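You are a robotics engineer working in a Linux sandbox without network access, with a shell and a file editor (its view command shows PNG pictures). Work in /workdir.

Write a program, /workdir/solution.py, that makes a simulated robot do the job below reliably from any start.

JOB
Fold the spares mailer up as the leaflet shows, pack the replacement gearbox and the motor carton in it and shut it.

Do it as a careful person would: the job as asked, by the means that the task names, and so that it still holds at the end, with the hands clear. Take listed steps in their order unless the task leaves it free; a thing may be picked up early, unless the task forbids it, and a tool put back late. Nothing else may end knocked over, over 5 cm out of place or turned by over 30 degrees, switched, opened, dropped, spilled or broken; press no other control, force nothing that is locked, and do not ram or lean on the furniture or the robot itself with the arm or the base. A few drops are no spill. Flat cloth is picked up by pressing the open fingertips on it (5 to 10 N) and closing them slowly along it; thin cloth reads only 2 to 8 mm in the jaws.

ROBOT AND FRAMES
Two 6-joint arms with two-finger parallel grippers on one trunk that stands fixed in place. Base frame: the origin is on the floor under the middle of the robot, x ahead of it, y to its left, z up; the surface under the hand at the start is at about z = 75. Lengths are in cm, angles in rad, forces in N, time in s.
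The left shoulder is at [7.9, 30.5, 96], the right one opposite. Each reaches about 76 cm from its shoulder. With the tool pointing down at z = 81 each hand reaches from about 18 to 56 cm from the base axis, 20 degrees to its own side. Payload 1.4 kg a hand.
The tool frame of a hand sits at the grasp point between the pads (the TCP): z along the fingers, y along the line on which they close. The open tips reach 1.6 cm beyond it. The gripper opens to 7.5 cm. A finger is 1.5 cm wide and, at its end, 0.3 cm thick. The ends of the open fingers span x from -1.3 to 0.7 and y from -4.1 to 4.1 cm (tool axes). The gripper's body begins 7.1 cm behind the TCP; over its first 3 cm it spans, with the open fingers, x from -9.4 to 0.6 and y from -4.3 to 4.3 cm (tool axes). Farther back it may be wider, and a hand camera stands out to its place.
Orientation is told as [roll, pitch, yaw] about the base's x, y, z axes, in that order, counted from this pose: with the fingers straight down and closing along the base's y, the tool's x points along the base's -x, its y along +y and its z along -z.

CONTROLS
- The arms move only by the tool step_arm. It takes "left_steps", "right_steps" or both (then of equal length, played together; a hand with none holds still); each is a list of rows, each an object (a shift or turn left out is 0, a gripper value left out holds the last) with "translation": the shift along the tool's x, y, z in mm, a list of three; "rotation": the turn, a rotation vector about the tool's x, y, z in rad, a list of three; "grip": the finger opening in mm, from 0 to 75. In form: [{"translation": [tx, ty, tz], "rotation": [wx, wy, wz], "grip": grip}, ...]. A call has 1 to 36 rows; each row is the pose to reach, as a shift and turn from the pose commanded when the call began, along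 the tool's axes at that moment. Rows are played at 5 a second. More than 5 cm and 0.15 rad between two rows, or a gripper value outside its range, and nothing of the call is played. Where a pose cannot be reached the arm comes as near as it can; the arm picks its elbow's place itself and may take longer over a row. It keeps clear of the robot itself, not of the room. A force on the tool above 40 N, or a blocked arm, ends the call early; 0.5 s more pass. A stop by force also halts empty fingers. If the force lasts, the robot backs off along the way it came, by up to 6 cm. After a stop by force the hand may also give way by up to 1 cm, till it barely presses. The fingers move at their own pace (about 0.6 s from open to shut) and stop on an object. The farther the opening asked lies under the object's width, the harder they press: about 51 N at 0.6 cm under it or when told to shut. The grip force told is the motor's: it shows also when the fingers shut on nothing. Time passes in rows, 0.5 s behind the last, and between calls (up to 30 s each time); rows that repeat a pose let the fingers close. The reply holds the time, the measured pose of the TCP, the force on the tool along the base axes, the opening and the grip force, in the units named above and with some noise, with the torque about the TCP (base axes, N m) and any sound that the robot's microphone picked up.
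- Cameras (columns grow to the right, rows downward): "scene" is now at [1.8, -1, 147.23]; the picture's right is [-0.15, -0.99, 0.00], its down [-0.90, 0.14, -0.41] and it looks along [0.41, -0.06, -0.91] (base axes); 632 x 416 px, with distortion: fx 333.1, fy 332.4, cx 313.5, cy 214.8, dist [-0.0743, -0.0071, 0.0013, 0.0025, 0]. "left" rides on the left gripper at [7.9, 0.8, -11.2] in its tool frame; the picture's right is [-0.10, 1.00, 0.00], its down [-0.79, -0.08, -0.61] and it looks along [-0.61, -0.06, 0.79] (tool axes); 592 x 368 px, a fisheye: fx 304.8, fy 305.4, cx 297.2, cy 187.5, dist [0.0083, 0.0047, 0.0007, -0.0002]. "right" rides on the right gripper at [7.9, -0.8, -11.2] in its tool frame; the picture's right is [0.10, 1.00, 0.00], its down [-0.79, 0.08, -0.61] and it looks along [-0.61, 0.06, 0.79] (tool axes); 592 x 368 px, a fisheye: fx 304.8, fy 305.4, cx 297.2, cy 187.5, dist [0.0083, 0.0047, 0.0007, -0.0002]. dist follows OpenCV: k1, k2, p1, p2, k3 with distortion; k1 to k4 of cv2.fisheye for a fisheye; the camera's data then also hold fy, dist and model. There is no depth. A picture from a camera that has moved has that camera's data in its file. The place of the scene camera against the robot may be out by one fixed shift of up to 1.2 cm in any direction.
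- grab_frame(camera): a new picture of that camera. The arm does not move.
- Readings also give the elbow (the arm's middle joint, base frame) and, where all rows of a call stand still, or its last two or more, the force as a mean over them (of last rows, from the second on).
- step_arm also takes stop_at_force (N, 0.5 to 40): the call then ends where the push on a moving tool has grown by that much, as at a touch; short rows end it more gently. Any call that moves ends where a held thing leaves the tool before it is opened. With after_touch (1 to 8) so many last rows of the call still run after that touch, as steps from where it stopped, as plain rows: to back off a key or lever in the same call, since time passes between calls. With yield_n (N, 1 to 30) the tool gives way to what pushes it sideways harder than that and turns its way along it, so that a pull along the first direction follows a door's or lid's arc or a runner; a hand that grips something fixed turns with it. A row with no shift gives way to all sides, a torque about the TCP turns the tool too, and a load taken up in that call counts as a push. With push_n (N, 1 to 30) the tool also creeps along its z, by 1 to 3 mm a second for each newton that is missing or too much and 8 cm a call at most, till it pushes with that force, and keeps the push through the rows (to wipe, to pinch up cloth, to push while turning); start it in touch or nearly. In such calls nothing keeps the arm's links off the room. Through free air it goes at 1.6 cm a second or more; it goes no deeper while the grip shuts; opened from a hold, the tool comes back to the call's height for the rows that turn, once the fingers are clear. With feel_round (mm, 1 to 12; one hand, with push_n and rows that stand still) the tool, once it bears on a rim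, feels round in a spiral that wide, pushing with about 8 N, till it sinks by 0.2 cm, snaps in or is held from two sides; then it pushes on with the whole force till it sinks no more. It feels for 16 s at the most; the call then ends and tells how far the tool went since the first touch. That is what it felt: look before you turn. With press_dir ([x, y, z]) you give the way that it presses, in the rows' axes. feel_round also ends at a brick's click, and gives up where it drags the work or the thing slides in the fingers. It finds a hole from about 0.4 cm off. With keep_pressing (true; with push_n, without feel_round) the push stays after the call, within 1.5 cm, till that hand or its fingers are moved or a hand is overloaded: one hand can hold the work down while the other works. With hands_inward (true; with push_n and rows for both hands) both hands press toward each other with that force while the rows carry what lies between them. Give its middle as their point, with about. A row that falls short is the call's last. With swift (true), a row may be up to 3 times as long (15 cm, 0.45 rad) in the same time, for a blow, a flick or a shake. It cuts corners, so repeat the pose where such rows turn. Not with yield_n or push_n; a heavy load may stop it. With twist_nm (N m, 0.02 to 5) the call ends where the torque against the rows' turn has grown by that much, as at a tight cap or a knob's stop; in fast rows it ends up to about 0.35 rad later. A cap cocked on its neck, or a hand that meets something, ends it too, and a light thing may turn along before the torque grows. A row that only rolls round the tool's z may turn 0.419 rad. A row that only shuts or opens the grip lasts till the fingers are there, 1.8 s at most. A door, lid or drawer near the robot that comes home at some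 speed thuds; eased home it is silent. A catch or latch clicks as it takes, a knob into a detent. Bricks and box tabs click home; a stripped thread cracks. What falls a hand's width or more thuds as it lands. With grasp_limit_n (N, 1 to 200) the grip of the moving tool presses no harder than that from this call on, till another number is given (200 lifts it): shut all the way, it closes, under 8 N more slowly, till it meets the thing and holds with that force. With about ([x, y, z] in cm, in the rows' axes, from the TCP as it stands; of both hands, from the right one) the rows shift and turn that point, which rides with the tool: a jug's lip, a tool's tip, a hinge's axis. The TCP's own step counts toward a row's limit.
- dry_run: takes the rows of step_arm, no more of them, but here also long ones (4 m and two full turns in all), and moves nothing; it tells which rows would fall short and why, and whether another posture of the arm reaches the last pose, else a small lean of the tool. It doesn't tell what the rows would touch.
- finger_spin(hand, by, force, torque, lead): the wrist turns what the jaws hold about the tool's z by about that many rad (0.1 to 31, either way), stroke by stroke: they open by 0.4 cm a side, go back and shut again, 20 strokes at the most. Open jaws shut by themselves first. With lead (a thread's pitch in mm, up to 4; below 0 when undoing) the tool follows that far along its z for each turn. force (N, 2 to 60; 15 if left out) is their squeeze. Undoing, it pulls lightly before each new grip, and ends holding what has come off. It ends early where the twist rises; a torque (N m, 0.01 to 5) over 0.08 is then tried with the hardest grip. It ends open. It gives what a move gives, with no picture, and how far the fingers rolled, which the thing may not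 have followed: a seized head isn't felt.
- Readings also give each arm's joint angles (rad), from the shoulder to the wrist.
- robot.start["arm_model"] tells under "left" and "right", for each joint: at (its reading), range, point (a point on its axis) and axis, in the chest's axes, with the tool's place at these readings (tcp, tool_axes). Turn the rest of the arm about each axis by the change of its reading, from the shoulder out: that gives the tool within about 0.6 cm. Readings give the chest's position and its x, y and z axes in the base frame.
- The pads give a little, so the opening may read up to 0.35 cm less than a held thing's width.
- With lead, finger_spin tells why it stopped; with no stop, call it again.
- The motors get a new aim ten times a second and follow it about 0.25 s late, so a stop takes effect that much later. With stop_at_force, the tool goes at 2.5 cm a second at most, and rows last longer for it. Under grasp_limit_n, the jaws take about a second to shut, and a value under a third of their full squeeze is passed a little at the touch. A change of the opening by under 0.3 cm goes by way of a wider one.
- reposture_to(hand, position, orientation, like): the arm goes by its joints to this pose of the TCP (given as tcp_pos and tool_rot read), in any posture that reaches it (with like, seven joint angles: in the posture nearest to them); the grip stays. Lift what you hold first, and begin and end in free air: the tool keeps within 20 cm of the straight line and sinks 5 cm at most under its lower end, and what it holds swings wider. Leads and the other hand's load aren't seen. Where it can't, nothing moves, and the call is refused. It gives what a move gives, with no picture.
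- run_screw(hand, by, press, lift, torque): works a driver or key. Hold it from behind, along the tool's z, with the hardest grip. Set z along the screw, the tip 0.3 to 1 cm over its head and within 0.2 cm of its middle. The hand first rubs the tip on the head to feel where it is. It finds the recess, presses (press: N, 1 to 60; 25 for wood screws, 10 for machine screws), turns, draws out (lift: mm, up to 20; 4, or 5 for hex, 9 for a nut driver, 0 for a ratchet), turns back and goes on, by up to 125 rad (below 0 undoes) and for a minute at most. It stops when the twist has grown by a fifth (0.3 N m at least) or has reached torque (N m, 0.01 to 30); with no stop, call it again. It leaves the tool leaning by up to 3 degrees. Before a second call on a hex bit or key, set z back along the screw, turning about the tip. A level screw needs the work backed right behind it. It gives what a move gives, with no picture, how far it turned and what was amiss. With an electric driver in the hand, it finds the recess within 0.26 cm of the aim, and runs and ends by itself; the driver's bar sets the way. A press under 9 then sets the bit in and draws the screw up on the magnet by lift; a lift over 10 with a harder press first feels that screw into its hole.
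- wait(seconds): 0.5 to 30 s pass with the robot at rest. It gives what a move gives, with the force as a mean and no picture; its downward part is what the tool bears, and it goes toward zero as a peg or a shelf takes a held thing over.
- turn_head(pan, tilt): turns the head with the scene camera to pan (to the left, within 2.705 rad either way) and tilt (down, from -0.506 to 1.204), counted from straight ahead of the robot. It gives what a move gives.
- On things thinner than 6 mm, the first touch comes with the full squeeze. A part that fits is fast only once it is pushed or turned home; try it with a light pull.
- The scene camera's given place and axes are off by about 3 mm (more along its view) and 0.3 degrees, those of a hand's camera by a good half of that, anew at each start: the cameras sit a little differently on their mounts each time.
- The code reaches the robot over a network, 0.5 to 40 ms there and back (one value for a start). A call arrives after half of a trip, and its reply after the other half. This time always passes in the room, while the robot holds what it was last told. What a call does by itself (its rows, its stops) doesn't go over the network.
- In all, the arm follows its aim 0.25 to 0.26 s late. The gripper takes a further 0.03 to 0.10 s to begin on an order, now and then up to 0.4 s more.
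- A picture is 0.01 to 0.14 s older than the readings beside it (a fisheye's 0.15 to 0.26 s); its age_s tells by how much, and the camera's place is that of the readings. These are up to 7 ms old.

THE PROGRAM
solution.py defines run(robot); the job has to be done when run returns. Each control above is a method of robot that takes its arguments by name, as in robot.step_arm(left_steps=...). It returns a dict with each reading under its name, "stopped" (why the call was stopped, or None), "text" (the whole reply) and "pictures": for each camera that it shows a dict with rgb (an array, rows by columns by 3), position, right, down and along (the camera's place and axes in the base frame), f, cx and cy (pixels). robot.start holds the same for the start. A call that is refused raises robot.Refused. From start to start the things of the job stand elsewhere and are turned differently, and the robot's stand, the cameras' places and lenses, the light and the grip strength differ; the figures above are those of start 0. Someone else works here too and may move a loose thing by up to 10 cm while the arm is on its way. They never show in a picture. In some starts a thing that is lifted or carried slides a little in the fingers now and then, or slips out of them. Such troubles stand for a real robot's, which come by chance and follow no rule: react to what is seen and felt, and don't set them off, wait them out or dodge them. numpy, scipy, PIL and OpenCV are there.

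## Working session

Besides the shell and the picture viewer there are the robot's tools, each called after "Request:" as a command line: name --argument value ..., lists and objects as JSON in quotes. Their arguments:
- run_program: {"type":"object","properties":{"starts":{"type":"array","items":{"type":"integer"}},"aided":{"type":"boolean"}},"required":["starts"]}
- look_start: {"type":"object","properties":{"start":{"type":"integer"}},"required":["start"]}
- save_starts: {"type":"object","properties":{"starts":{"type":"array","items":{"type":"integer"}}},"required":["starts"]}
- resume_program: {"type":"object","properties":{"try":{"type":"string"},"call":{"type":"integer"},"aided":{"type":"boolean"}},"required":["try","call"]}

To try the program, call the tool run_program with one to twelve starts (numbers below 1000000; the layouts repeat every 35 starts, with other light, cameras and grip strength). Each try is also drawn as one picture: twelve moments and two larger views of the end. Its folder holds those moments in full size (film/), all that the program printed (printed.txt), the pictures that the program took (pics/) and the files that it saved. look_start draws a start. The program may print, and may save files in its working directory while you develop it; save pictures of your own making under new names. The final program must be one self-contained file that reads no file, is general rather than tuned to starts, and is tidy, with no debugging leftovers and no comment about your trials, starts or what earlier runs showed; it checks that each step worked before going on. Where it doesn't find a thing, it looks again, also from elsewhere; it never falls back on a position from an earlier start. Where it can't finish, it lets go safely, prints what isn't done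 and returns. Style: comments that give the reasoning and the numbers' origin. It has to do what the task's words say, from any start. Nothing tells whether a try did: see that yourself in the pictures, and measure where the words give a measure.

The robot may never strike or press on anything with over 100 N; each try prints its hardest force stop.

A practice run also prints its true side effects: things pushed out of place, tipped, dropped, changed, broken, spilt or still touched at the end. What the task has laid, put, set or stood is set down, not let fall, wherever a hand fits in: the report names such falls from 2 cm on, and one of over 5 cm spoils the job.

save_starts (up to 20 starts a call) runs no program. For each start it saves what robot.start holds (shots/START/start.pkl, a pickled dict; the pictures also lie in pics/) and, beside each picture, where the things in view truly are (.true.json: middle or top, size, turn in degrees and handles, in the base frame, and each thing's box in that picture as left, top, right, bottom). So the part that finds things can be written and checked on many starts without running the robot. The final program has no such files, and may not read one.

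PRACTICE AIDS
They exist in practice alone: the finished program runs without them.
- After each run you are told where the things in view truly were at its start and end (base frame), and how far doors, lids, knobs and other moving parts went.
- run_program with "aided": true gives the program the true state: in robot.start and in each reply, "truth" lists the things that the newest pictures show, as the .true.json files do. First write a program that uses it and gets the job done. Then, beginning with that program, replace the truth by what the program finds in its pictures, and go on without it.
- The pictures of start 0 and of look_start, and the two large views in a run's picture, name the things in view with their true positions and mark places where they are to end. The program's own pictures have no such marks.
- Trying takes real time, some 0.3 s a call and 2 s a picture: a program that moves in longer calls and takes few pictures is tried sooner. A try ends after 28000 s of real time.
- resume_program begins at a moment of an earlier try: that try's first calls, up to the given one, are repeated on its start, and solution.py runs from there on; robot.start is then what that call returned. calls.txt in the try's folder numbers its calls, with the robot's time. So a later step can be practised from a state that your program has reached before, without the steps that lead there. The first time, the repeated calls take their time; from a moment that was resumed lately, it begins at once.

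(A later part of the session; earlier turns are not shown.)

```bash
cd /workdir && ls && ls dev src tmp
```

```text
__pycache__
dev
pics
runs
shots
solution.py
src
start0
tmp
dev:
cal24.py
cam0.py
e1.py
e10.py
e11.py
e12.py
e13.py
e14.py
e15.py
e16.py
e17.py
e18.py
e2.py
e3.py
e4.py
e5.py
e6.py
e7.py
e8.py
e9.py
f.sh
fit0.py
h.py
last.sh
lib0.py
mk.sh
mk2.sh
mont.py
real.py
rep.py
st.py
te.py

src:
p1.py
p3.py

tmp:
007_start24.pkl
007_start25.pkl
a.py
avg.png
b.py
c.py
f.py
f2.py
f3.py
f_002_right.png
f_003_left.png
f_005_left.png
f_008_right.png
f_013_right.png
f_014_left.png
f_025_right.png
geo.py
grid0.png
grid1.png
grid2.png
grid3.png
k.py
k2.py
m.png
m2.png
p3_old.py
p3_v2.py
p3_v3.py
r.py
s0.png
state.py
t.py
t2.py
t3.py
t4.py
```

```bash
cd /workdir && cat src/p1.py
```

```text
"""Fold a roll-end mailer, pack the gearbox and the motor carton in it and shut it.

Lengths are in cm and in the base frame unless said otherwise.
"""
import re

import cv2
import numpy as np
from scipy.spatial.transform import Rotation

TABLE = 75.0                        # height of the table top, from the task
UP = np.array([0.0, 0.0, 1.0])
HANDS = ("left", "right")
SIGN = {"left": 1, "right": -1}     # the side of the base's y axis that an arm is on
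OTHER = {"left": "right", "right": "left"}


class Failed(Exception):
    """A step could not be done; the text says which."""


def unit(v):
    v = np.asarray(v, float)
    return v / np.linalg.norm(v, axis=-1, keepdims=True)


def turn(vector):
    """The matrix of a rotation vector."""
    return cv2.Rodrigues(np.asarray(vector, float))[0]


def turn_of(matrix):
    """The rotation vector of a matrix."""
    return Rotation.from_matrix(matrix).as_rotvec()


def about_z(angle):
    return turn([0, 0, angle])


def wrap(angle, period=2 * np.pi):
    return (angle + period / 2) % period - period / 2


def cosd(degrees):
    return np.cos(np.radians(degrees))


def sind(degrees):
    return np.sin(np.radians(degrees))


# ------------------------------------------------------------------------------------ arms

# Link lengths and joint ranges are those of robot.start["arm_model"].
SHOULDER = np.array([6.0, 30.0, 96.0])
SHOULDER_OFFSET, UPPER_ARM, FOREARM, ELBOW_OFFSET, WRIST_LINK = 2.0, 26.4, 24.5, 6.0, 7.4
WRIST_IN_TOOL = np.array([-4.4, 0.0, -16.63])
JOINT_LOW = np.array([-2.58, -1.536, 0.035, -1.536, 0.035, -2.059])
JOINT_HIGH = np.array([3.019, 2.059, 3.054, 1.536, 3.106, 2.059])
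STIFFNESS = np.array([80, 80, 80, 10, 10, 10]) * 100.0   # N cm/rad: joint torque over joint lag
TOOL_DOWN = np.diag([-1.0, 1.0, -1.0])
CAMERA_IN_TOOL = np.array([7.9, 0.0, -11.2])
PLATE = (18.5, 87.5)                # a hand camera must be ahead of this x or above this z (by dry_run)
TIP = np.array([0.0, 0.0, 1.3])     # where the shut fingertips touch, in the tool frame


def forward(hand, q):
    """The fingertips' place and the tool's axes, and each joint's place and axis."""
    s = SIGN[hand]
    shoulder = SHOULDER * [1, s, 1]
    plane = about_z(-s * q[0])
    pivot = shoulder + plane[:, 0] * SHOULDER_OFFSET
    elbow = pivot + plane @ turn([0, q[1], 0]) @ [0, 0, UPPER_ARM]
    fore = plane @ turn([0, q[1] + q[2] - np.pi / 2, 0])
    knuckle = elbow + fore @ [FOREARM, 0, ELBOW_OFFSET]
    link = fore @ turn([0, q[3] - np.pi / 2, 0])
    wrist = knuckle - link[:, 2] * WRIST_LINK
    flange = link @ turn([s * (q[4] - np.pi / 2), 0, 0])
    axes = flange @ about_z(s * q[5]) @ TOOL_DOWN
    places = np.array([shoulder, pivot, elbow, knuckle, wrist, wrist])
    spins = np.array([-s * UP, plane[:, 1], plane[:, 1], plane[:, 1], s * link[:, 0], s * flange[:, 2]])
    return wrist + axes @ (TIP - WRIST_IN_TOOL), axes, places, spins


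def inverse(hand, tip, axes):
    """The joint angles for a pose, and the room (rad) left to the nearest limit."""
    s = SIGN[hand]
    wrist = tip + axes @ (WRIST_IN_TOOL - TIP) - SHOULDER * [1, s, 1]
    bearing = np.arctan2(wrist[1], wrist[0])
    local = about_z(-bearing) @ axes @ TOOL_DOWN
    pitch = np.arctan2(local[0, 2], local[2, 2])
    roll = -np.arcsin(np.clip(local[1, 2], -1, 1))
    spin = np.arctan2(local[1, 0], local[1, 1])
    out = np.hypot(wrist[0], wrist[1]) - SHOULDER_OFFSET + WRIST_LINK * np.sin(pitch)
    up = wrist[2] + WRIST_LINK * np.cos(pitch)
    fore, span = np.hypot(FOREARM, ELBOW_OFFSET), np.hypot(out, up)
    bend = np.arccos(np.clip((span ** 2 - UPPER_ARM ** 2 - fore ** 2) / (2 * UPPER_ARM * fore), -1, 1))
    lift = np.arctan2(out, up) - np.arctan2(fore * np.sin(bend), UPPER_ARM + fore * np.cos(bend))
    elbow = bend + np.arctan2(ELBOW_OFFSET, FOREARM)
    q = np.array([-s * bearing, lift, elbow, pitch + np.pi - lift - elbow, np.pi / 2 + s * roll, s * spin])
    return q, min((q - JOINT_LOW).min(), (JOINT_HIGH - q).min(), (UPPER_ARM + fore - span) / 10)


class Pose:
    """The point between the fingertips, the tool's axes, the opening and the force (N) to exert."""

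    def __init__(self, tip, axes, grip=0.0, force=(0, 0, 0)):
        self.tip, self.axes, self.grip, self.force = np.asarray(tip, float), axes, grip, np.asarray(force, float)

    def shifted(self, by):
        return Pose(self.tip + by, self.axes, self.grip, self.force)

    def raised(self, by):
        return self.shifted(by * UP)

    def backed(self, by):
        """Drawn back along the fingers."""
        return self.shifted(-by * self.axes[:, 2])

    def gripping(self, grip):
        return Pose(self.tip, self.axes, grip, self.force)

    def pushing(self, force):
        return Pose(self.tip, self.axes, self.grip, force * np.ones(3))

    def toward(self, other, share):
        swing = turn(share * turn_of(other.axes @ self.axes.T))
        return Pose(self.tip + share * (other.tip - self.tip), swing @ self.axes, other.grip,
                    self.force + share * (other.force - self.force))


class Arms:
    """Moves the hands to true poses; `error(hand, q)` tells how the truth differs from the readings."""

    def __init__(self, robot, error):
        self.robot, self.error, self.reply = robot, error, robot.start
        self.sent = {hand: self.reading(hand) for hand in HANDS}
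        self.aim = {hand: self.pose(hand) for hand in HANDS}

    def joints(self, hand):
        return np.delete(np.array(self.reply[hand + "_joint angles"], float), 2)  # the third is a dummy

    def width(self, hand):
        return self.reply[hand + "_width"]

    def reading(self, hand):
        axes = Rotation.from_euler("xyz", self.reply[hand + "_tool_rot"]).as_matrix() @ TOOL_DOWN
        return Pose(self.reply[hand + "_tcp_pos"] + axes @ TIP, axes, self.width(hand))

    def pose(self, hand):
        """Where the hand truly is."""
        read, off = self.reading(hand), self.error(hand, self.joints(hand))
        return Pose(read.tip + off[:3], turn(off[3:]) @ read.axes, read.grip)

    def order(self, hand, pose):
        """The pose to command so that the hand truly comes to `pose`."""
        asked = pose
        for _ in range(2):
            off = self.error(hand, inverse(hand, asked.tip, asked.axes)[0])
            asked = Pose(pose.tip - off[:3], turn(-off[3:]) @ pose.axes, pose.grip)
        if pose.force.any():
            # The joints are springs: lead each by the torque that the force asks of it.
            q = inverse(hand, asked.tip, asked.axes)[0]
            tip, _, places, spins = forward(hand, q)
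            lead = np.cross(spins, tip - places) @ pose.force / STIFFNESS
            asked = Pose(*forward(hand, q + lead)[:2], pose.grip)
        return asked

    def exerted(self, hand):
        """The force at the fingertips, from how far the joints lag; friction blurs each lag alike."""
        q, sent = self.joints(hand), self.sent[hand]
        tip, _, places, spins = forward(hand, q)
        lag = inverse(hand, sent.tip, sent.axes)[0] - q
        return np.linalg.lstsq(np.cross(spins, tip - places) / STIFFNESS[:, None], lag, rcond=None)[0]

    def room(self, hand, pose):
        """How far a pose is from the joints' ends (rad) and from the robot's own plate (dm)."""
        asked = self.order(hand, pose)
        camera = asked.tip + asked.axes @ (CAMERA_IN_TOOL - TIP)
        plate = min(max(camera[0] - PLATE[0], camera[2] - PLATE[1]), asked.tip[0] - PLATE[0] + 1.5) / 10
        return min(inverse(hand, asked.tip, asked.axes)[1], plate)

    def move(self, paths, speed=20.0, settle=0, tries=3, **options):
        """Take each hand named in `paths` through its poses at `speed` cm/s, in step with the other."""
        paths = {hand: [path] if isinstance(path, Pose) else list(path) for hand, path in paths.items()}
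        rows = {hand: [self.aim[hand]] for hand in paths}
        for leg in range(max(map(len, paths.values()))):
            ends = {hand: (rows[hand][-1], path[min(leg, len(path) - 1)]) for hand, path in paths.items()}
            # Five rows are played a second, and a row may turn by 0.15 rad at most.
            asked = [(self.order(hand, a), self.order(hand, b)) for hand, (a, b) in ends.items()]
            count = int(np.ceil(max(max(np.linalg.norm(b.tip - a.tip) / (speed / 5),
                                        np.linalg.norm(turn_of(b.axes @ a.axes.T)) / 0.125, 1)
                                    for a, b in asked)))
            for a, b in ends.values():
                if b.tip[2] < TABLE + 0.8:      # land at 2.5 cm/s, or the touch is a blow
                    count = max(count, int(np.ceil((a.tip[2] - b.tip[2]) / 0.51)))
            for hand, (a, b) in ends.items():
                rows[hand] += [a.toward(b, (k + 1) / count) for k in range(count)]
        rows = {hand: poses[1:] + poses[-1:] * settle for hand, poses in rows.items()}
        for first in range(0, len(next(iter(rows.values()))), 36):
            self._play({hand: poses[first:first + 36] for hand, poses in rows.items()}, tries, options)
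        return self.reply

    def wait(self, seconds):
        self.reply = self.robot.wait(seconds=seconds)

    def _play(self, rows, tries, options):
        steps, orders = {}, {}
        for hand, poses in rows.items():
            origin = self.sent[hand]
            orders[hand] = [self.order(hand, pose) for pose in poses]
            steps[hand + "_steps"] = [
                {"translation": (10 * (origin.axes.T @ (p.tip - p.axes @ TIP - origin.tip) + TIP)).tolist(),
                 "rotation": turn_of(origin.axes.T @ p.axes).tolist(),
                 "grip": float(np.clip(10 * p.grip, 0, 75))} for p in orders[hand]]
        self.reply = self.robot.step_arm(**steps, **options)
        for hand in rows:
            self.sent[hand], self.aim[hand] = orders[hand][-1], rows[hand][-1]
        stopped, text = self.reply["stopped"], self.reply["text"]
        if stopped or "out of reach" in text:
            # A stop slackens both arms. Most come from a short knock, or from jaws that close
            # further as card gives way, so the rest of the way is tried again, slowly.
            done = re.search(r"stopped in row (\d+)", text)
            rest = {hand: rows[hand][int(done[1]) - 1:] if done and hand in rows else [] for hand in HANDS}
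            rest = {hand: rest[hand] + [self.aim[hand]] for hand in HANDS}
            self.anchor()
            if not stopped or tries == 1:
                raise Failed("a move was cut short")
            self.move(rest, 6, 1, tries - 1)

    def anchor(self):
        """Make the commanded poses known again, by commanding those that are read."""
        for hand in HANDS:
            self.sent[hand], self.aim[hand] = self.reading(hand), self.pose(hand).gripping(self.aim[hand].grip)
            try:
                self.reply = self.robot.reposture_to(hand=hand, position=self.reply[hand + "_tcp_pos"],
                                                     orientation=self.reply[hand + "_tool_rot"])
            except self.robot.Refused:
                pass                    # the reading is within a few millimetres of the command anyway
```

```bash
cd /workdir && cat src/p3.py
```

```text
# ------------------------------------------------------------------------------------ the job

class Side:
    """Poses for one hand, told along the mailer's edges from the middle of its base.

    u runs toward the hand's own side, v toward the robot and z up from the table, so the
    same numbers serve both hands.
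    """

    def __init__(self, hand, place):
        axes = about_z(wrap(place[2], np.pi / 2))
        self.origin = np.array([place[0], place[1], TABLE])
        self.u, self.v = SIGN[hand] * axes[:, 1], -axes[:, 0]

    def lean(self, out=0.0, back=0.0, spin=0.0):
        """At rest the fingers point down and close along u, with the camera toward the robot.

        In degrees: `spin` turns the camera toward the hand's own side, then the wrist leans
        `back` toward the robot and `out` to its own side.
        """
        plane = sind(out) * self.u + cosd(out) * UP
        across = cosd(out) * self.u - sind(out) * UP
        along = -(cosd(back) * plane + sind(back) * self.v)
        camera = cosd(spin) * (cosd(back) * self.v - sind(back) * plane) + sind(spin) * across
        return np.column_stack([camera, np.cross(along, camera), along])

    def __call__(self, u, v, z, out=0.0, back=0.0, grip=0.0, spin=0.0):
        return Pose(self.origin + u * self.u + v * self.v + z * UP, self.lean(out, back, spin), grip)


class Crease:
    """A crease through `point`, whose flap points along `flat` at 0 degrees and along `square` at 90."""

    def __init__(self, point, flat, square):
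        self.point, self.flat, self.square = point, flat, square

    def along(self, angle):
        return cosd(angle) * self.flat + sind(angle) * self.square

    def at(self, angle, radius):
        return self.point + radius * self.along(angle)

    def polar(self, point):
        a, b = (point - self.point) @ self.flat, (point - self.point) @ self.square
        return (np.degrees(np.arctan2(b, a)) + 90) % 360 - 90, np.hypot(a, b)


def between(table, value):
    """The rest of a table's row where its first column has `value`."""
    table = np.array(table, float)
    return [np.interp(value, table[:, 0], column) for column in table[:, 1:].T]


class Job:
    def __init__(self, arms, eyes):
        self.arms, self.eyes, self.move = arms, eyes, arms.move

    def side(self, hand):
        return Side(hand, self.eyes.place)

    def lid_hand(self):
        return "left" if np.cos(self.eyes.place[2]) > 0 else "right"

    def press(self, pin, force=15):
        return [pin.raised(1.5), pin, pin.pushing(-force * UP)]

    def lift_off(self, hand, by=2):
        pose = self.arms.aim[hand].pushing(0)
        return [pose, pose.raised(by)]

    def crank(self, hand, crease, way, force, inward=0.0, step=20):
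        """Push a flap round its crease, each step from where the finger has got to; gives the angle.

        `way` lists angles up to the goal, each with the finger's radius and the hand's lean there.
        The flap gives way at about `force`.
        """
        side, goal = self.side(hand), way[-1][0]
        for _ in range(int(240 / step)):
            angle, reach = crease.polar(self.arms.pose(hand).tip)
            push = self.arms.exerted(hand) @ crease.along(angle + 90)
            note(f'  crank {angle:.0f} {reach:.1f} {push:.1f}', 2)
            if angle > goal - 3 or push > 1.5 * force + 3:
                break
            push = np.clip(push, 0.4 * force, 1.4 * force)
            path = []
            for a in np.linspace(angle, min(angle + step, goal), 3)[1:]:
                radius, *lean = between(way, a)
                path.append(Pose(crease.at(a, reach + np.clip(1.5 * (radius - reach), -0.9, 0.9)), side.lean(*lean), 0,
                                 push * crease.along(a + 90) - inward * min(push, force) * crease.along(a)))
            self.move({hand: path}, 15)
        return angle

    def uncrank(self, hand, crease, way, rest):
        """The poses that let a flap spring back to `rest` behind the finger."""
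        angle, reach = crease.polar(self.arms.pose(hand).tip)
        return [Pose(crease.at(a, reach), self.side(hand).lean(*between(way, a)[1:]))
                for a in np.linspace(angle, rest, 6)[1:]]

    def start_crease(self, work, hinge, length, v, lift, goal):
        """Bend a flat flap by friction on its edge; `lift` is the force that bends its crease."""
        w, hold = self.side(work), OTHER[work]
        pin, edge = self.arms.aim[hold], w(hinge + length + 0.1, v, 0)
        crease = Crease(w(hinge, v, 0).tip, w.u, UP)
        beside = edge.shifted(w.u)
        butt = 6.5
        self.move({work: beside.raised(1.5)}, settle=1)
        self.move({work: [beside, beside.pushing(-4 * UP), edge.pushing(-4 * UP - 3 * w.u), edge.pushing(-4 * UP - (butt + 1) * w.u)],
                   hold: [pin] * 3 + [pin.pushing(pin.force + butt / 2 * w.u)]}, 8); note('butt')
        for _ in range(7):
            angle, reach = crease.polar(self.arms.pose(work).tip)
            if angle > goal - 3 or reach < length - 1.8:
                break
            a = min(angle + 14, goal + 30 / length)
            self.move({work: Pose(crease.at(a, reach), edge.axes, 0, lift * crease.along(a + 90) - butt * crease.along(a))}, 6); note('  lift', 2)
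        note('lift')
        self.move({work: [Pose(crease.at(angle - 12, reach), edge.axes, 0, -3 * w.u), Pose(crease.at(angle - 20, reach + 0.3), edge.axes), w(hinge + length + 1.5, v, 3, 10)], hold: pin}, 10); note('let go')

    def get_under(self, work, edge, v, back=10):
        w = self.side(work)
        self.move({work: [w(edge + 1.5, v, 1.5, 45, back), w(edge - 1.4, v, 1.2, 45, back)]}, 10); note('under')

    def front_wall(self):
        hold = self.lid_hand()
        work = OTHER[hold]
        w, h = self.side(work), self.side(hold)
        self.move({work: [w(2, 0, 8, 15, 10)] + self.press(w(0, 0, 0.3, 15, 10)), hold: h(27, 0, 6)})
        self.start_crease(hold, 4.65, 20.2, 0, 1.2, 38)
        self.move({work: self.lift_off(work, 3) + [w(13, 2.5, 3, 45, 10)], hold: [h(26, 2, 11, 20, 10), h(16, 2.5, 11, 25, 10), h(12, 2.5, 3, 25, 10)]}); note('over')
        self.move({hold: self.press(h(12, 2.5, 0.4, 25, 10), 4)}); note('tilt')
        self.get_under(work, 10.5, 2.5)
        self.move({hold: self.lift_off(hold, 5) + [h(3, 2.5, 4, 45, 10)] + self.press(h(2, 2.5, 0.3, 45, 10))}); note('pin')
        crease = Crease(w(4.65, 2.5, 0).tip, w.u, UP)
        self.crank(work, crease, [(30, 4.6, 45, 10), (146, 4.6, 48, 10)], 6.5, 0.1); note('140')
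        self.move({work: self.bearing(work, -14 * UP - 5.5 * w.u)}, 8); note('hold')

    def bearing(self, hand, force, lean=None):
        """The pose that exerts `force` where the fingertips are now."""
        return Pose(self.arms.pose(hand).tip, self.arms.aim[hand].axes if lean is None else lean, self.arms.aim[hand].grip, force)

    def back_wall(self):
        work = self.lid_hand()
        hold = OTHER[work]
        w, h = self.side(work), self.side(hold)
        self.move({work: self.lift_off(work) + [w(10, 2.5, 11, 45, 10), w(27, 2, 9, 55, 10), w(26.5, 2, 1, 55, 10), w(23, 2, 1, 55, 10), w(18, 2, 1.8, 55, 10)]}); note('under')
        crease = Crease(w(4.65, 2, 0).tip, w.u, UP)
        leans = [(20, 13, 55, 10), (50, 12, 62, 10), (90, 12, 55, 10)]
        self.crank(work, crease, leans, 2, 0, 20); note('108')
        self.move({work: self.uncrank(work, crease, leans, 25) + [w(13, 2, 1.2, 66, 10)]})
        self.move({work: w(9.2, 2, 1.1, 66, 10)}, 7); note('back')
        leans = [(30, 4.8, 66, 10), (90, 4.8, 60, 10), (126, 4.7, 52, 10), (152, 4.7, 42, 10)]
        self.crank(work, crease, leans[:3], 7.5); note('110')
        self.eyes.look(); w, h = self.side(work), self.side(hold)
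        front = Crease(h(4.65, 2.5, 0).tip, h.u, UP)
        back = self.uncrank(hold, front, [(100, 0, 58, 10), (140, 0, 48, 10)], 93)
        self.move({hold: [pose.pushing(-2 * h.u) for pose in back], work: self.bearing(work, -3.8 * w.u - 5 * UP)}, 8); note('F back')
        self.eyes.look(); w = self.side(work); crease = Crease(w(4.65, 2, 0).tip, w.u, UP)
        self.crank(work, crease, leans, 11, 0.1); note('150')
        self.move({work: self.bearing(work, -16 * UP - 7 * w.u)}, 8); note('hold')
        self.arms.wait(20); note('hold')
        self.move({work: self.uncrank(work, crease, leans, 70) + [w(16, 2, 3, 62, 10), w(24, 4, 8, 50, 10)],
                   hold: back[-1:] * 5 + [h(11, 2.5, 5, 55, 10), h(18, 4, 9, 30, 10)]}, 10); note('off')

    def hold_front(self, hand, lean=3.0, grip=0.0):
        """The pose that pinches the front wall when that faces the robot."""
        return self.side(hand)(3.5, 4.65 + 3.8 * sind(lean), 3.8, 34, lean, grip, 90)

    def face_robot(self):
        hand = self.lid_hand()
        h = self.side(hand)
        grasp = h(-5.05, 2.5, 3.8, -6, 12, 3.5)
        self.move({hand: [h(24, 8, 18, 20, 10), h(12, 12, 24, 0, 25), h(-5, 5, 22, 0, 20), grasp.backed(5), grasp]})
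        self.move({hand: grasp.gripping(0)}, settle=1); note('pinch')
        self.carry(hand, [41.5, 0, -np.pi / 2])
        return hand

    def carry(self, hand, goal):
        grasp, place = self.arms.aim[hand], self.eyes.place
        centre, shift = np.array([*place[:2], TABLE]), np.array([*(goal[:2] - place[:2]), 0])
        swing = wrap(goal[2] - place[2])
        self.move({hand: [Pose(centre + k * shift + about_z(k * swing) @ (grasp.tip - centre), about_z(k * swing) @ grasp.axes) for k in np.linspace(0, 1, 5)[1:]]}, settle=2); note('turned')

    def ears(self, work):
        hold = OTHER[work]
        w = self.side(work)
        self.move({hold: self.hold_front(hold).pushing(-12 * UP)}, 8)
        self.move({work: [w(20, 0, 10, 30, 20), w(17, -7.5, 2, 45, 25)]}); note('pin')
        for end, leans in ((-1, [(45, 3.2, 45, 25, 0), (90, 3.2, 45, 25, -20), (136, 3.1, 42, 30, -38)]),
                           (1, [(0, 3.1, 30, 42, 0), (45, 3.1, 30, 35, 0), (90, 3.1, 35, 25, 0), (115, 3.1, 35, 15, 15), (135, 3.1, 35, 5, 35)])):
            crease = Crease(w(8.49, end * 4.75, 1.7).tip, w.u, -end * w.v)
            self.move({work: [w(15, end * 7, 1.8, *leans[0][2:4]), Pose(crease.at(-35, 3.3), w.lean(*leans[0][2:])), Pose(crease.at(10, 3.2), w.lean(*leans[0][2:]))]})
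            self.crank(work, crease, leans, 1.6 if end < 0 else 2.2, 0.25, 30); self.arms.wait(10); note('ear')
            self.move({work: self.uncrank(work, crease, leans, 70) + [w(15, end * 1, 2, 30, 35)]}); note('out')

    def nudge(self, work):
        w = self.side(work)
        self.move({work: [w(17, -6, 8, 55, 15), w(15, -11, 10, 55, 15), w(10.5, -11, 10, 55, 15)]})
        self.move({work: w(10.5, -4.5, 10.5, 55, 15)}, 8); note('nudge')
        self.move({work: [w(11, -8.5, 10, 55, 15), w(16, -8.5, 9, 55, 15)]}, 8); note('nudged')

    def trace(self, hand, poses, most, speed=12):
        """Follow poses against a resistance: each is led by the force that the last one needed."""
        for pose in poses:
            force = self.arms.exerted(hand)
            self.move({hand: pose.pushing(force * min(0.85, most / max(np.linalg.norm(force), 0.1)))}, speed); note('  trace', 2)

    def side_wall(self, work):
        hold = OTHER[work]
        w, h = self.side(work), self.side(hold)
        held = self.arms.aim[hold]
        self.move({work: [w(20, 1, 5, 50, 15), w(24, 1.5, 1.8, 55, 15)]})
        tilt, pivot = turn(np.radians(7) * np.cross(w.u, UP)), h(8.83, 0, 0).tip
        self.move({hold: [held.pushing(0), Pose(pivot + tilt @ (held.tip - pivot), tilt @ held.axes)]}, 8); note('tilt')
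        self.move({work: [w(22.5, 1.5, 1.4, 55, 15), w(19, 1.5, 1.4, 55, 15)]}, 10); note('under')
        self.move({hold: [held.pushing(0), held]}, 8); note('down')

        def rolling(wall, bend, out, grip, back=30, v=0.3):
            """The inner fingertip on the inner wall, 4 cm from the roll."""
            u = 8.83 + 6.3 * cosd(wall) + 3.8 * cosd(wall + bend) + 0.3 * sind(wall + bend)
            z = 6.3 * sind(wall) + 3.8 * sind(wall + bend) - 0.3 * cosd(wall + bend)
            return w(u + grip / 2 * cosd(out), v, z - grip / 2 * sind(out), out, back, grip)
        self.move({work: [rolling(20, 0, 55, 0, 15, 1.5), rolling(40, 5, 55, 0, 15, 1.5), rolling(60, 10, 50, 0, 20, 1), rolling(78, 15, 40, 0), rolling(88, 25, 30, 0)]}, 12); note('up')
        self.trace(work, [rolling(92, 45, 25, 6.5), rolling(93, 70, 22, 6.5), rolling(92, 90, 20, 6.5), rolling(90, 108, 20, 5.5),
                          rolling(90, 125, 10, 4.2), rolling(90, 140, 3, 3.2), w(7.9, 0.3, 2.5, 0, 30, 2.4)], 5)
        z = self.arms.pose(work).tip[2] - TABLE
        self.move({work: [w(8, 0.3, z + 0.1, 0, 30, 2), w(8.4, 0.3, z + 0.3, 0, 30, 0.95)]}, 5, settle=3); note('close')
        for force in (6, 12, 18):
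            if "click" in self.arms.reply["text"]:
                break
            self.move({work: w(8.4, 0.3, z - 0.3, 0, 30, 0.9).pushing(-force * UP)}, 5, settle=3); note('down')
        self.move({work: self.bearing(work, (0, 0, 0))}, 8); note('slack')
        self.move({work: w(8.4, 0.3, z, 0, 30, 3.5)}, 5, settle=3); note('open')
        self.move({work: [w(8.4, 0.3, z, 0, 30, 3.5).backed(6), w(17, 3, 10, 30, 20, 3.5)]}); note('off')

    def wing(self, work):
        w = self.side(work)
        slope = self.eyes.angle["back wall"] + self.eyes.angle["lid"]
        along, normal = sind(slope) * UP - cosd(slope) * w.v, cosd(slope) * UP + sind(slope) * w.v
        root = w(7.7, -5.3, 5.8).tip + 5 * along
        crease = Crease(root, w.u, normal)

        def holding(angle, grip=0.0):
            fingers, camera = -unit(crease.along(angle) + 0.7 * along), unit(0.7 * crease.along(angle) - along)
            return Pose(crease.at(angle, 2.5) - 0.8 * along, np.column_stack([camera, np.cross(fingers, camera), fingers]), grip)

        def pushing(out, ahead, *lean, grip=4.0):
            """The outer fingertip `out` from the crease and `ahead` of the lid."""
            axes = w.lean(*lean)
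            return Pose(root - 0.5 * along + out * w.u + ahead * normal - grip / 2 * SIGN[work] * axes[:, 1], axes, grip)
        grasp = holding(30, 5.5).shifted(crease.at(0, 3.4) - crease.at(30, 3.4))
        self.move({work: [grasp.backed(6), grasp]}); note('round')
        self.move({work: holding(30)}, 5, settle=2); note('pinch')
        self.move({work: [holding(angle) for angle in (60, 88)]}, 10); note('90')
        self.move({work: [pushing(0.2, 2.6, 3, 52, grip=2), pushing(0.1, 3.1, 8, 52).pushing(-1.5 * w.u)]}, 4, settle=1); note('open')
        self.move({work: [pushing(-1.5, 2.7, 25, 52).pushing(-2.3 * w.u - normal), pushing(-3, 0.3, 38, 55).pushing(-2.2 * w.u - 1.5 * normal)]}, 6); note('wing')
        self.arms.wait(12)
        self.move({work: [pushing(-1.5, 3, 38, 50), pushing(0.7, 4, 30, 50), pushing(2.5, 7, 30, 45), w(20, 3, 13, 30, 20)]}, 12); note('out')

    def fold_tuck(self, work, bend=116):
        w, angle = self.side(work), self.eyes.angle
        toward = lambda rise: cosd(rise) * w.v + sind(rise) * UP

        def holding(lid, rise, grip=0.0, force=0.0):
            along, camera = -cosd(42) * toward(rise) - sind(42) * w.u, cosd(42) * w.u - sind(42) * toward(rise)
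            return Pose(w(3.7, -4.65 - 5.85 * cosd(angle['back wall']), 5.95).tip + 8.97 * toward(lid) + 2.5 * toward(rise),
                        np.column_stack([camera, np.cross(along, camera), along]), grip, force * toward(lid + 90))
        lid = 180 - angle["back wall"] - angle["lid"]
        grasp = holding(lid, 85, 5.5).shifted(3.6 * (toward(lid - angle["tuck flap"]) - toward(85)))
        self.move({work: [w(20, 0, 18, 35, 10, 5.5, 45), grasp.backed(6), grasp]}); note('round')
        self.move({work: holding(lid, 85)}, 5, settle=2); note('pinch')
        self.move({work: [holding(112, 50, 0, 2), holding(bend + 20, 12, 0, 3)]}, 8); note('bent')
        self.arms.wait(10)
        grasp = holding(112, 55)
        self.move({work: grasp}, 8); note('back')
        self.move({work: grasp.gripping(4)}, settle=1)
        self.move({work: [grasp.gripping(4).backed(6), w(20, -3, 16, 45, 15)]}); note('off')

    def let_go(self, hand):
        grasp = self.arms.aim[hand].pushing(0)
        self.move({hand: grasp}, 8)
        self.move({hand: grasp.gripping(3.5)}, settle=1)
        self.move({hand: grasp.gripping(3.5).backed(6)})

    def change_hands(self, hand):
        other = OTHER[hand]
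        self.let_go(other)
        grasp = self.hold_front(hand, 5, 3.5)
        self.move({other: self.side(other)(18, 4, 11, 30, 20), hand: grasp.backed(6)})
        self.move({hand: grasp}, 12)
        self.move({hand: grasp.gripping(0)}, settle=1); note('pinch')

    def shut(self):
        rear = self.lid_hand()
        fore = OTHER[rear]
        a, b, angle = self.side(rear), self.side(fore), self.eyes.angle
        toward = lambda rise: cosd(rise) * b.u + sind(rise) * UP
        hinge, bend = a(4.75, 0, 6).tip, angle["tuck flap"]
        start = 180 - angle["lid"] - angle["back wall"] + 0.65 * (89 - angle["back wall"])

        def on_tuck(rise, bend, out, inward, down):
            return Pose(hinge + 8.97 * toward(rise) + 3.1 * toward(rise - bend) + 0.3 * toward(rise - bend + 90),
                        b.lean(out, 10), 0, -inward * b.u - down * UP)

        def on_lid(rise, forward, down, out=42):
            return Pose(hinge + 4.8 * toward(rise) + 0.3 * toward(rise + 90), a.lean(out, 10), 0, forward * b.u - down * UP)
        touch = on_tuck(start, bend, 10, 0, 0)
        self.move({fore: [b(14, 0, 20, 10, 10), touch.raised(4)], rear: a(16, 0, 10, 42, 10)})
        self.move({fore: [touch] + [on_tuck(rise, bend + 20, 10, -0.02 * (rise - 50), 2) for rise in np.linspace(start - 8, 44, 5)]}, 6); note('down')
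        self.move({rear: on_lid(75, 0, 0)})
        self.move({rear: [on_lid(50, 0, 0), on_lid(45, 1.3, 1.3)]}, 6); note('take')
        for tuck, lid in (((44, 95, 30, 2.6, 1.7), (44, 1.8, 1.8)), ((43, 110, 42, 4.2, 1.7), (43, 2.6, 2.4)), ((41, 123, 48, 5.2, 1.4), (41, 3.3, 2.8)),
                          ((31, 121, 48, 5.1, 0.8), (31, 3, 3.6)), ((22, 108, 45, 4, 0.6), (22, 2.2, 4.5))):
            self.move({fore: on_tuck(*tuck), rear: on_lid(*lid)}, 4); note('bend')
        self.move({fore: [b(5, 0, 6.8, 45, 10), b(9, 0, 9, 45, 10)], rear: [on_lid(20, 1.2, 4.5)] * 2}, 6); note('free')
        self.move({rear: [on_lid(8, 0.5, 6, 35), on_lid(0, 0, 10, 30)]}, 4); note('shut')
        self.arms.wait(20)
        self.move({rear: self.lift_off(rear, 5)}, 5); note('off')

    def seat(self, work):
        w = self.side(work)
        top = w(6.9, 0, 6.3, 58, 15)
        self.move({work: [w(12, 0, 11, 58, 15), top.raised(2)]})
        for force in (8, 14):
            self.move({work: top.pushing(-force * UP)}, 4, settle=2); note('seat')
        self.move({work: self.lift_off(work) + [w(17, 3, 10, 30, 20)]}, 12); note('seated')

    def swing(self, goal):
        """Slide the flat blank toward the place `goal` with a fingertip of each hand."""
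        place = self.eyes.place
        swing = np.clip(1.35 * wrap(goal[2] - place[2]), -1.3, 1.3)
        middle = lambda p: np.array([p[0], p[1], TABLE + 0.3]) + about_z(p[2]) @ [0, 1, 0]
        start, end = middle(place), middle([goal[0], goal[1], place[2] + swing])
        paths = {}
        for hand in HANDS:
            def on_blank(k):
                tip = start + k * (end - start) + about_z((k - 0.5) * swing) @ [0, 10.5 * SIGN[hand], 0]
                poses = [Pose(tip, Side(hand, [0, 0, 0])(0, 0, 0, out, back).axes) for out, back in ((0, 10), (0, 0), (5, 15), (10, 20), (15, 30))]
                return next((p for p in poses if self.arms.room(hand, p) > 0.1), poses[0])
            path = [on_blank(k) for k in np.linspace(0, 1, 5)]
            drag = lambda a, b: DRAG * unit(b.tip - a.tip) - PRESS * UP
            paths[hand] = [path[0].raised(5), path[0].raised(1.5), path[0], path[0].pushing(-PRESS * UP)], [b.pushing(drag(a, b)) for a, b in zip(path, path[1:])]
        for k, speed in enumerate((15, 4)):
            self.move({hand: paths[hand][k] for hand in HANDS}, speed); note('swing')
        self.move({hand: [self.arms.pose(hand).gripping(0).pushing(-2 * UP), self.arms.pose(hand).gripping(0).raised(4)] for hand in HANDS})
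        note('swing')
PRESS, DRAG = 8, 4
```

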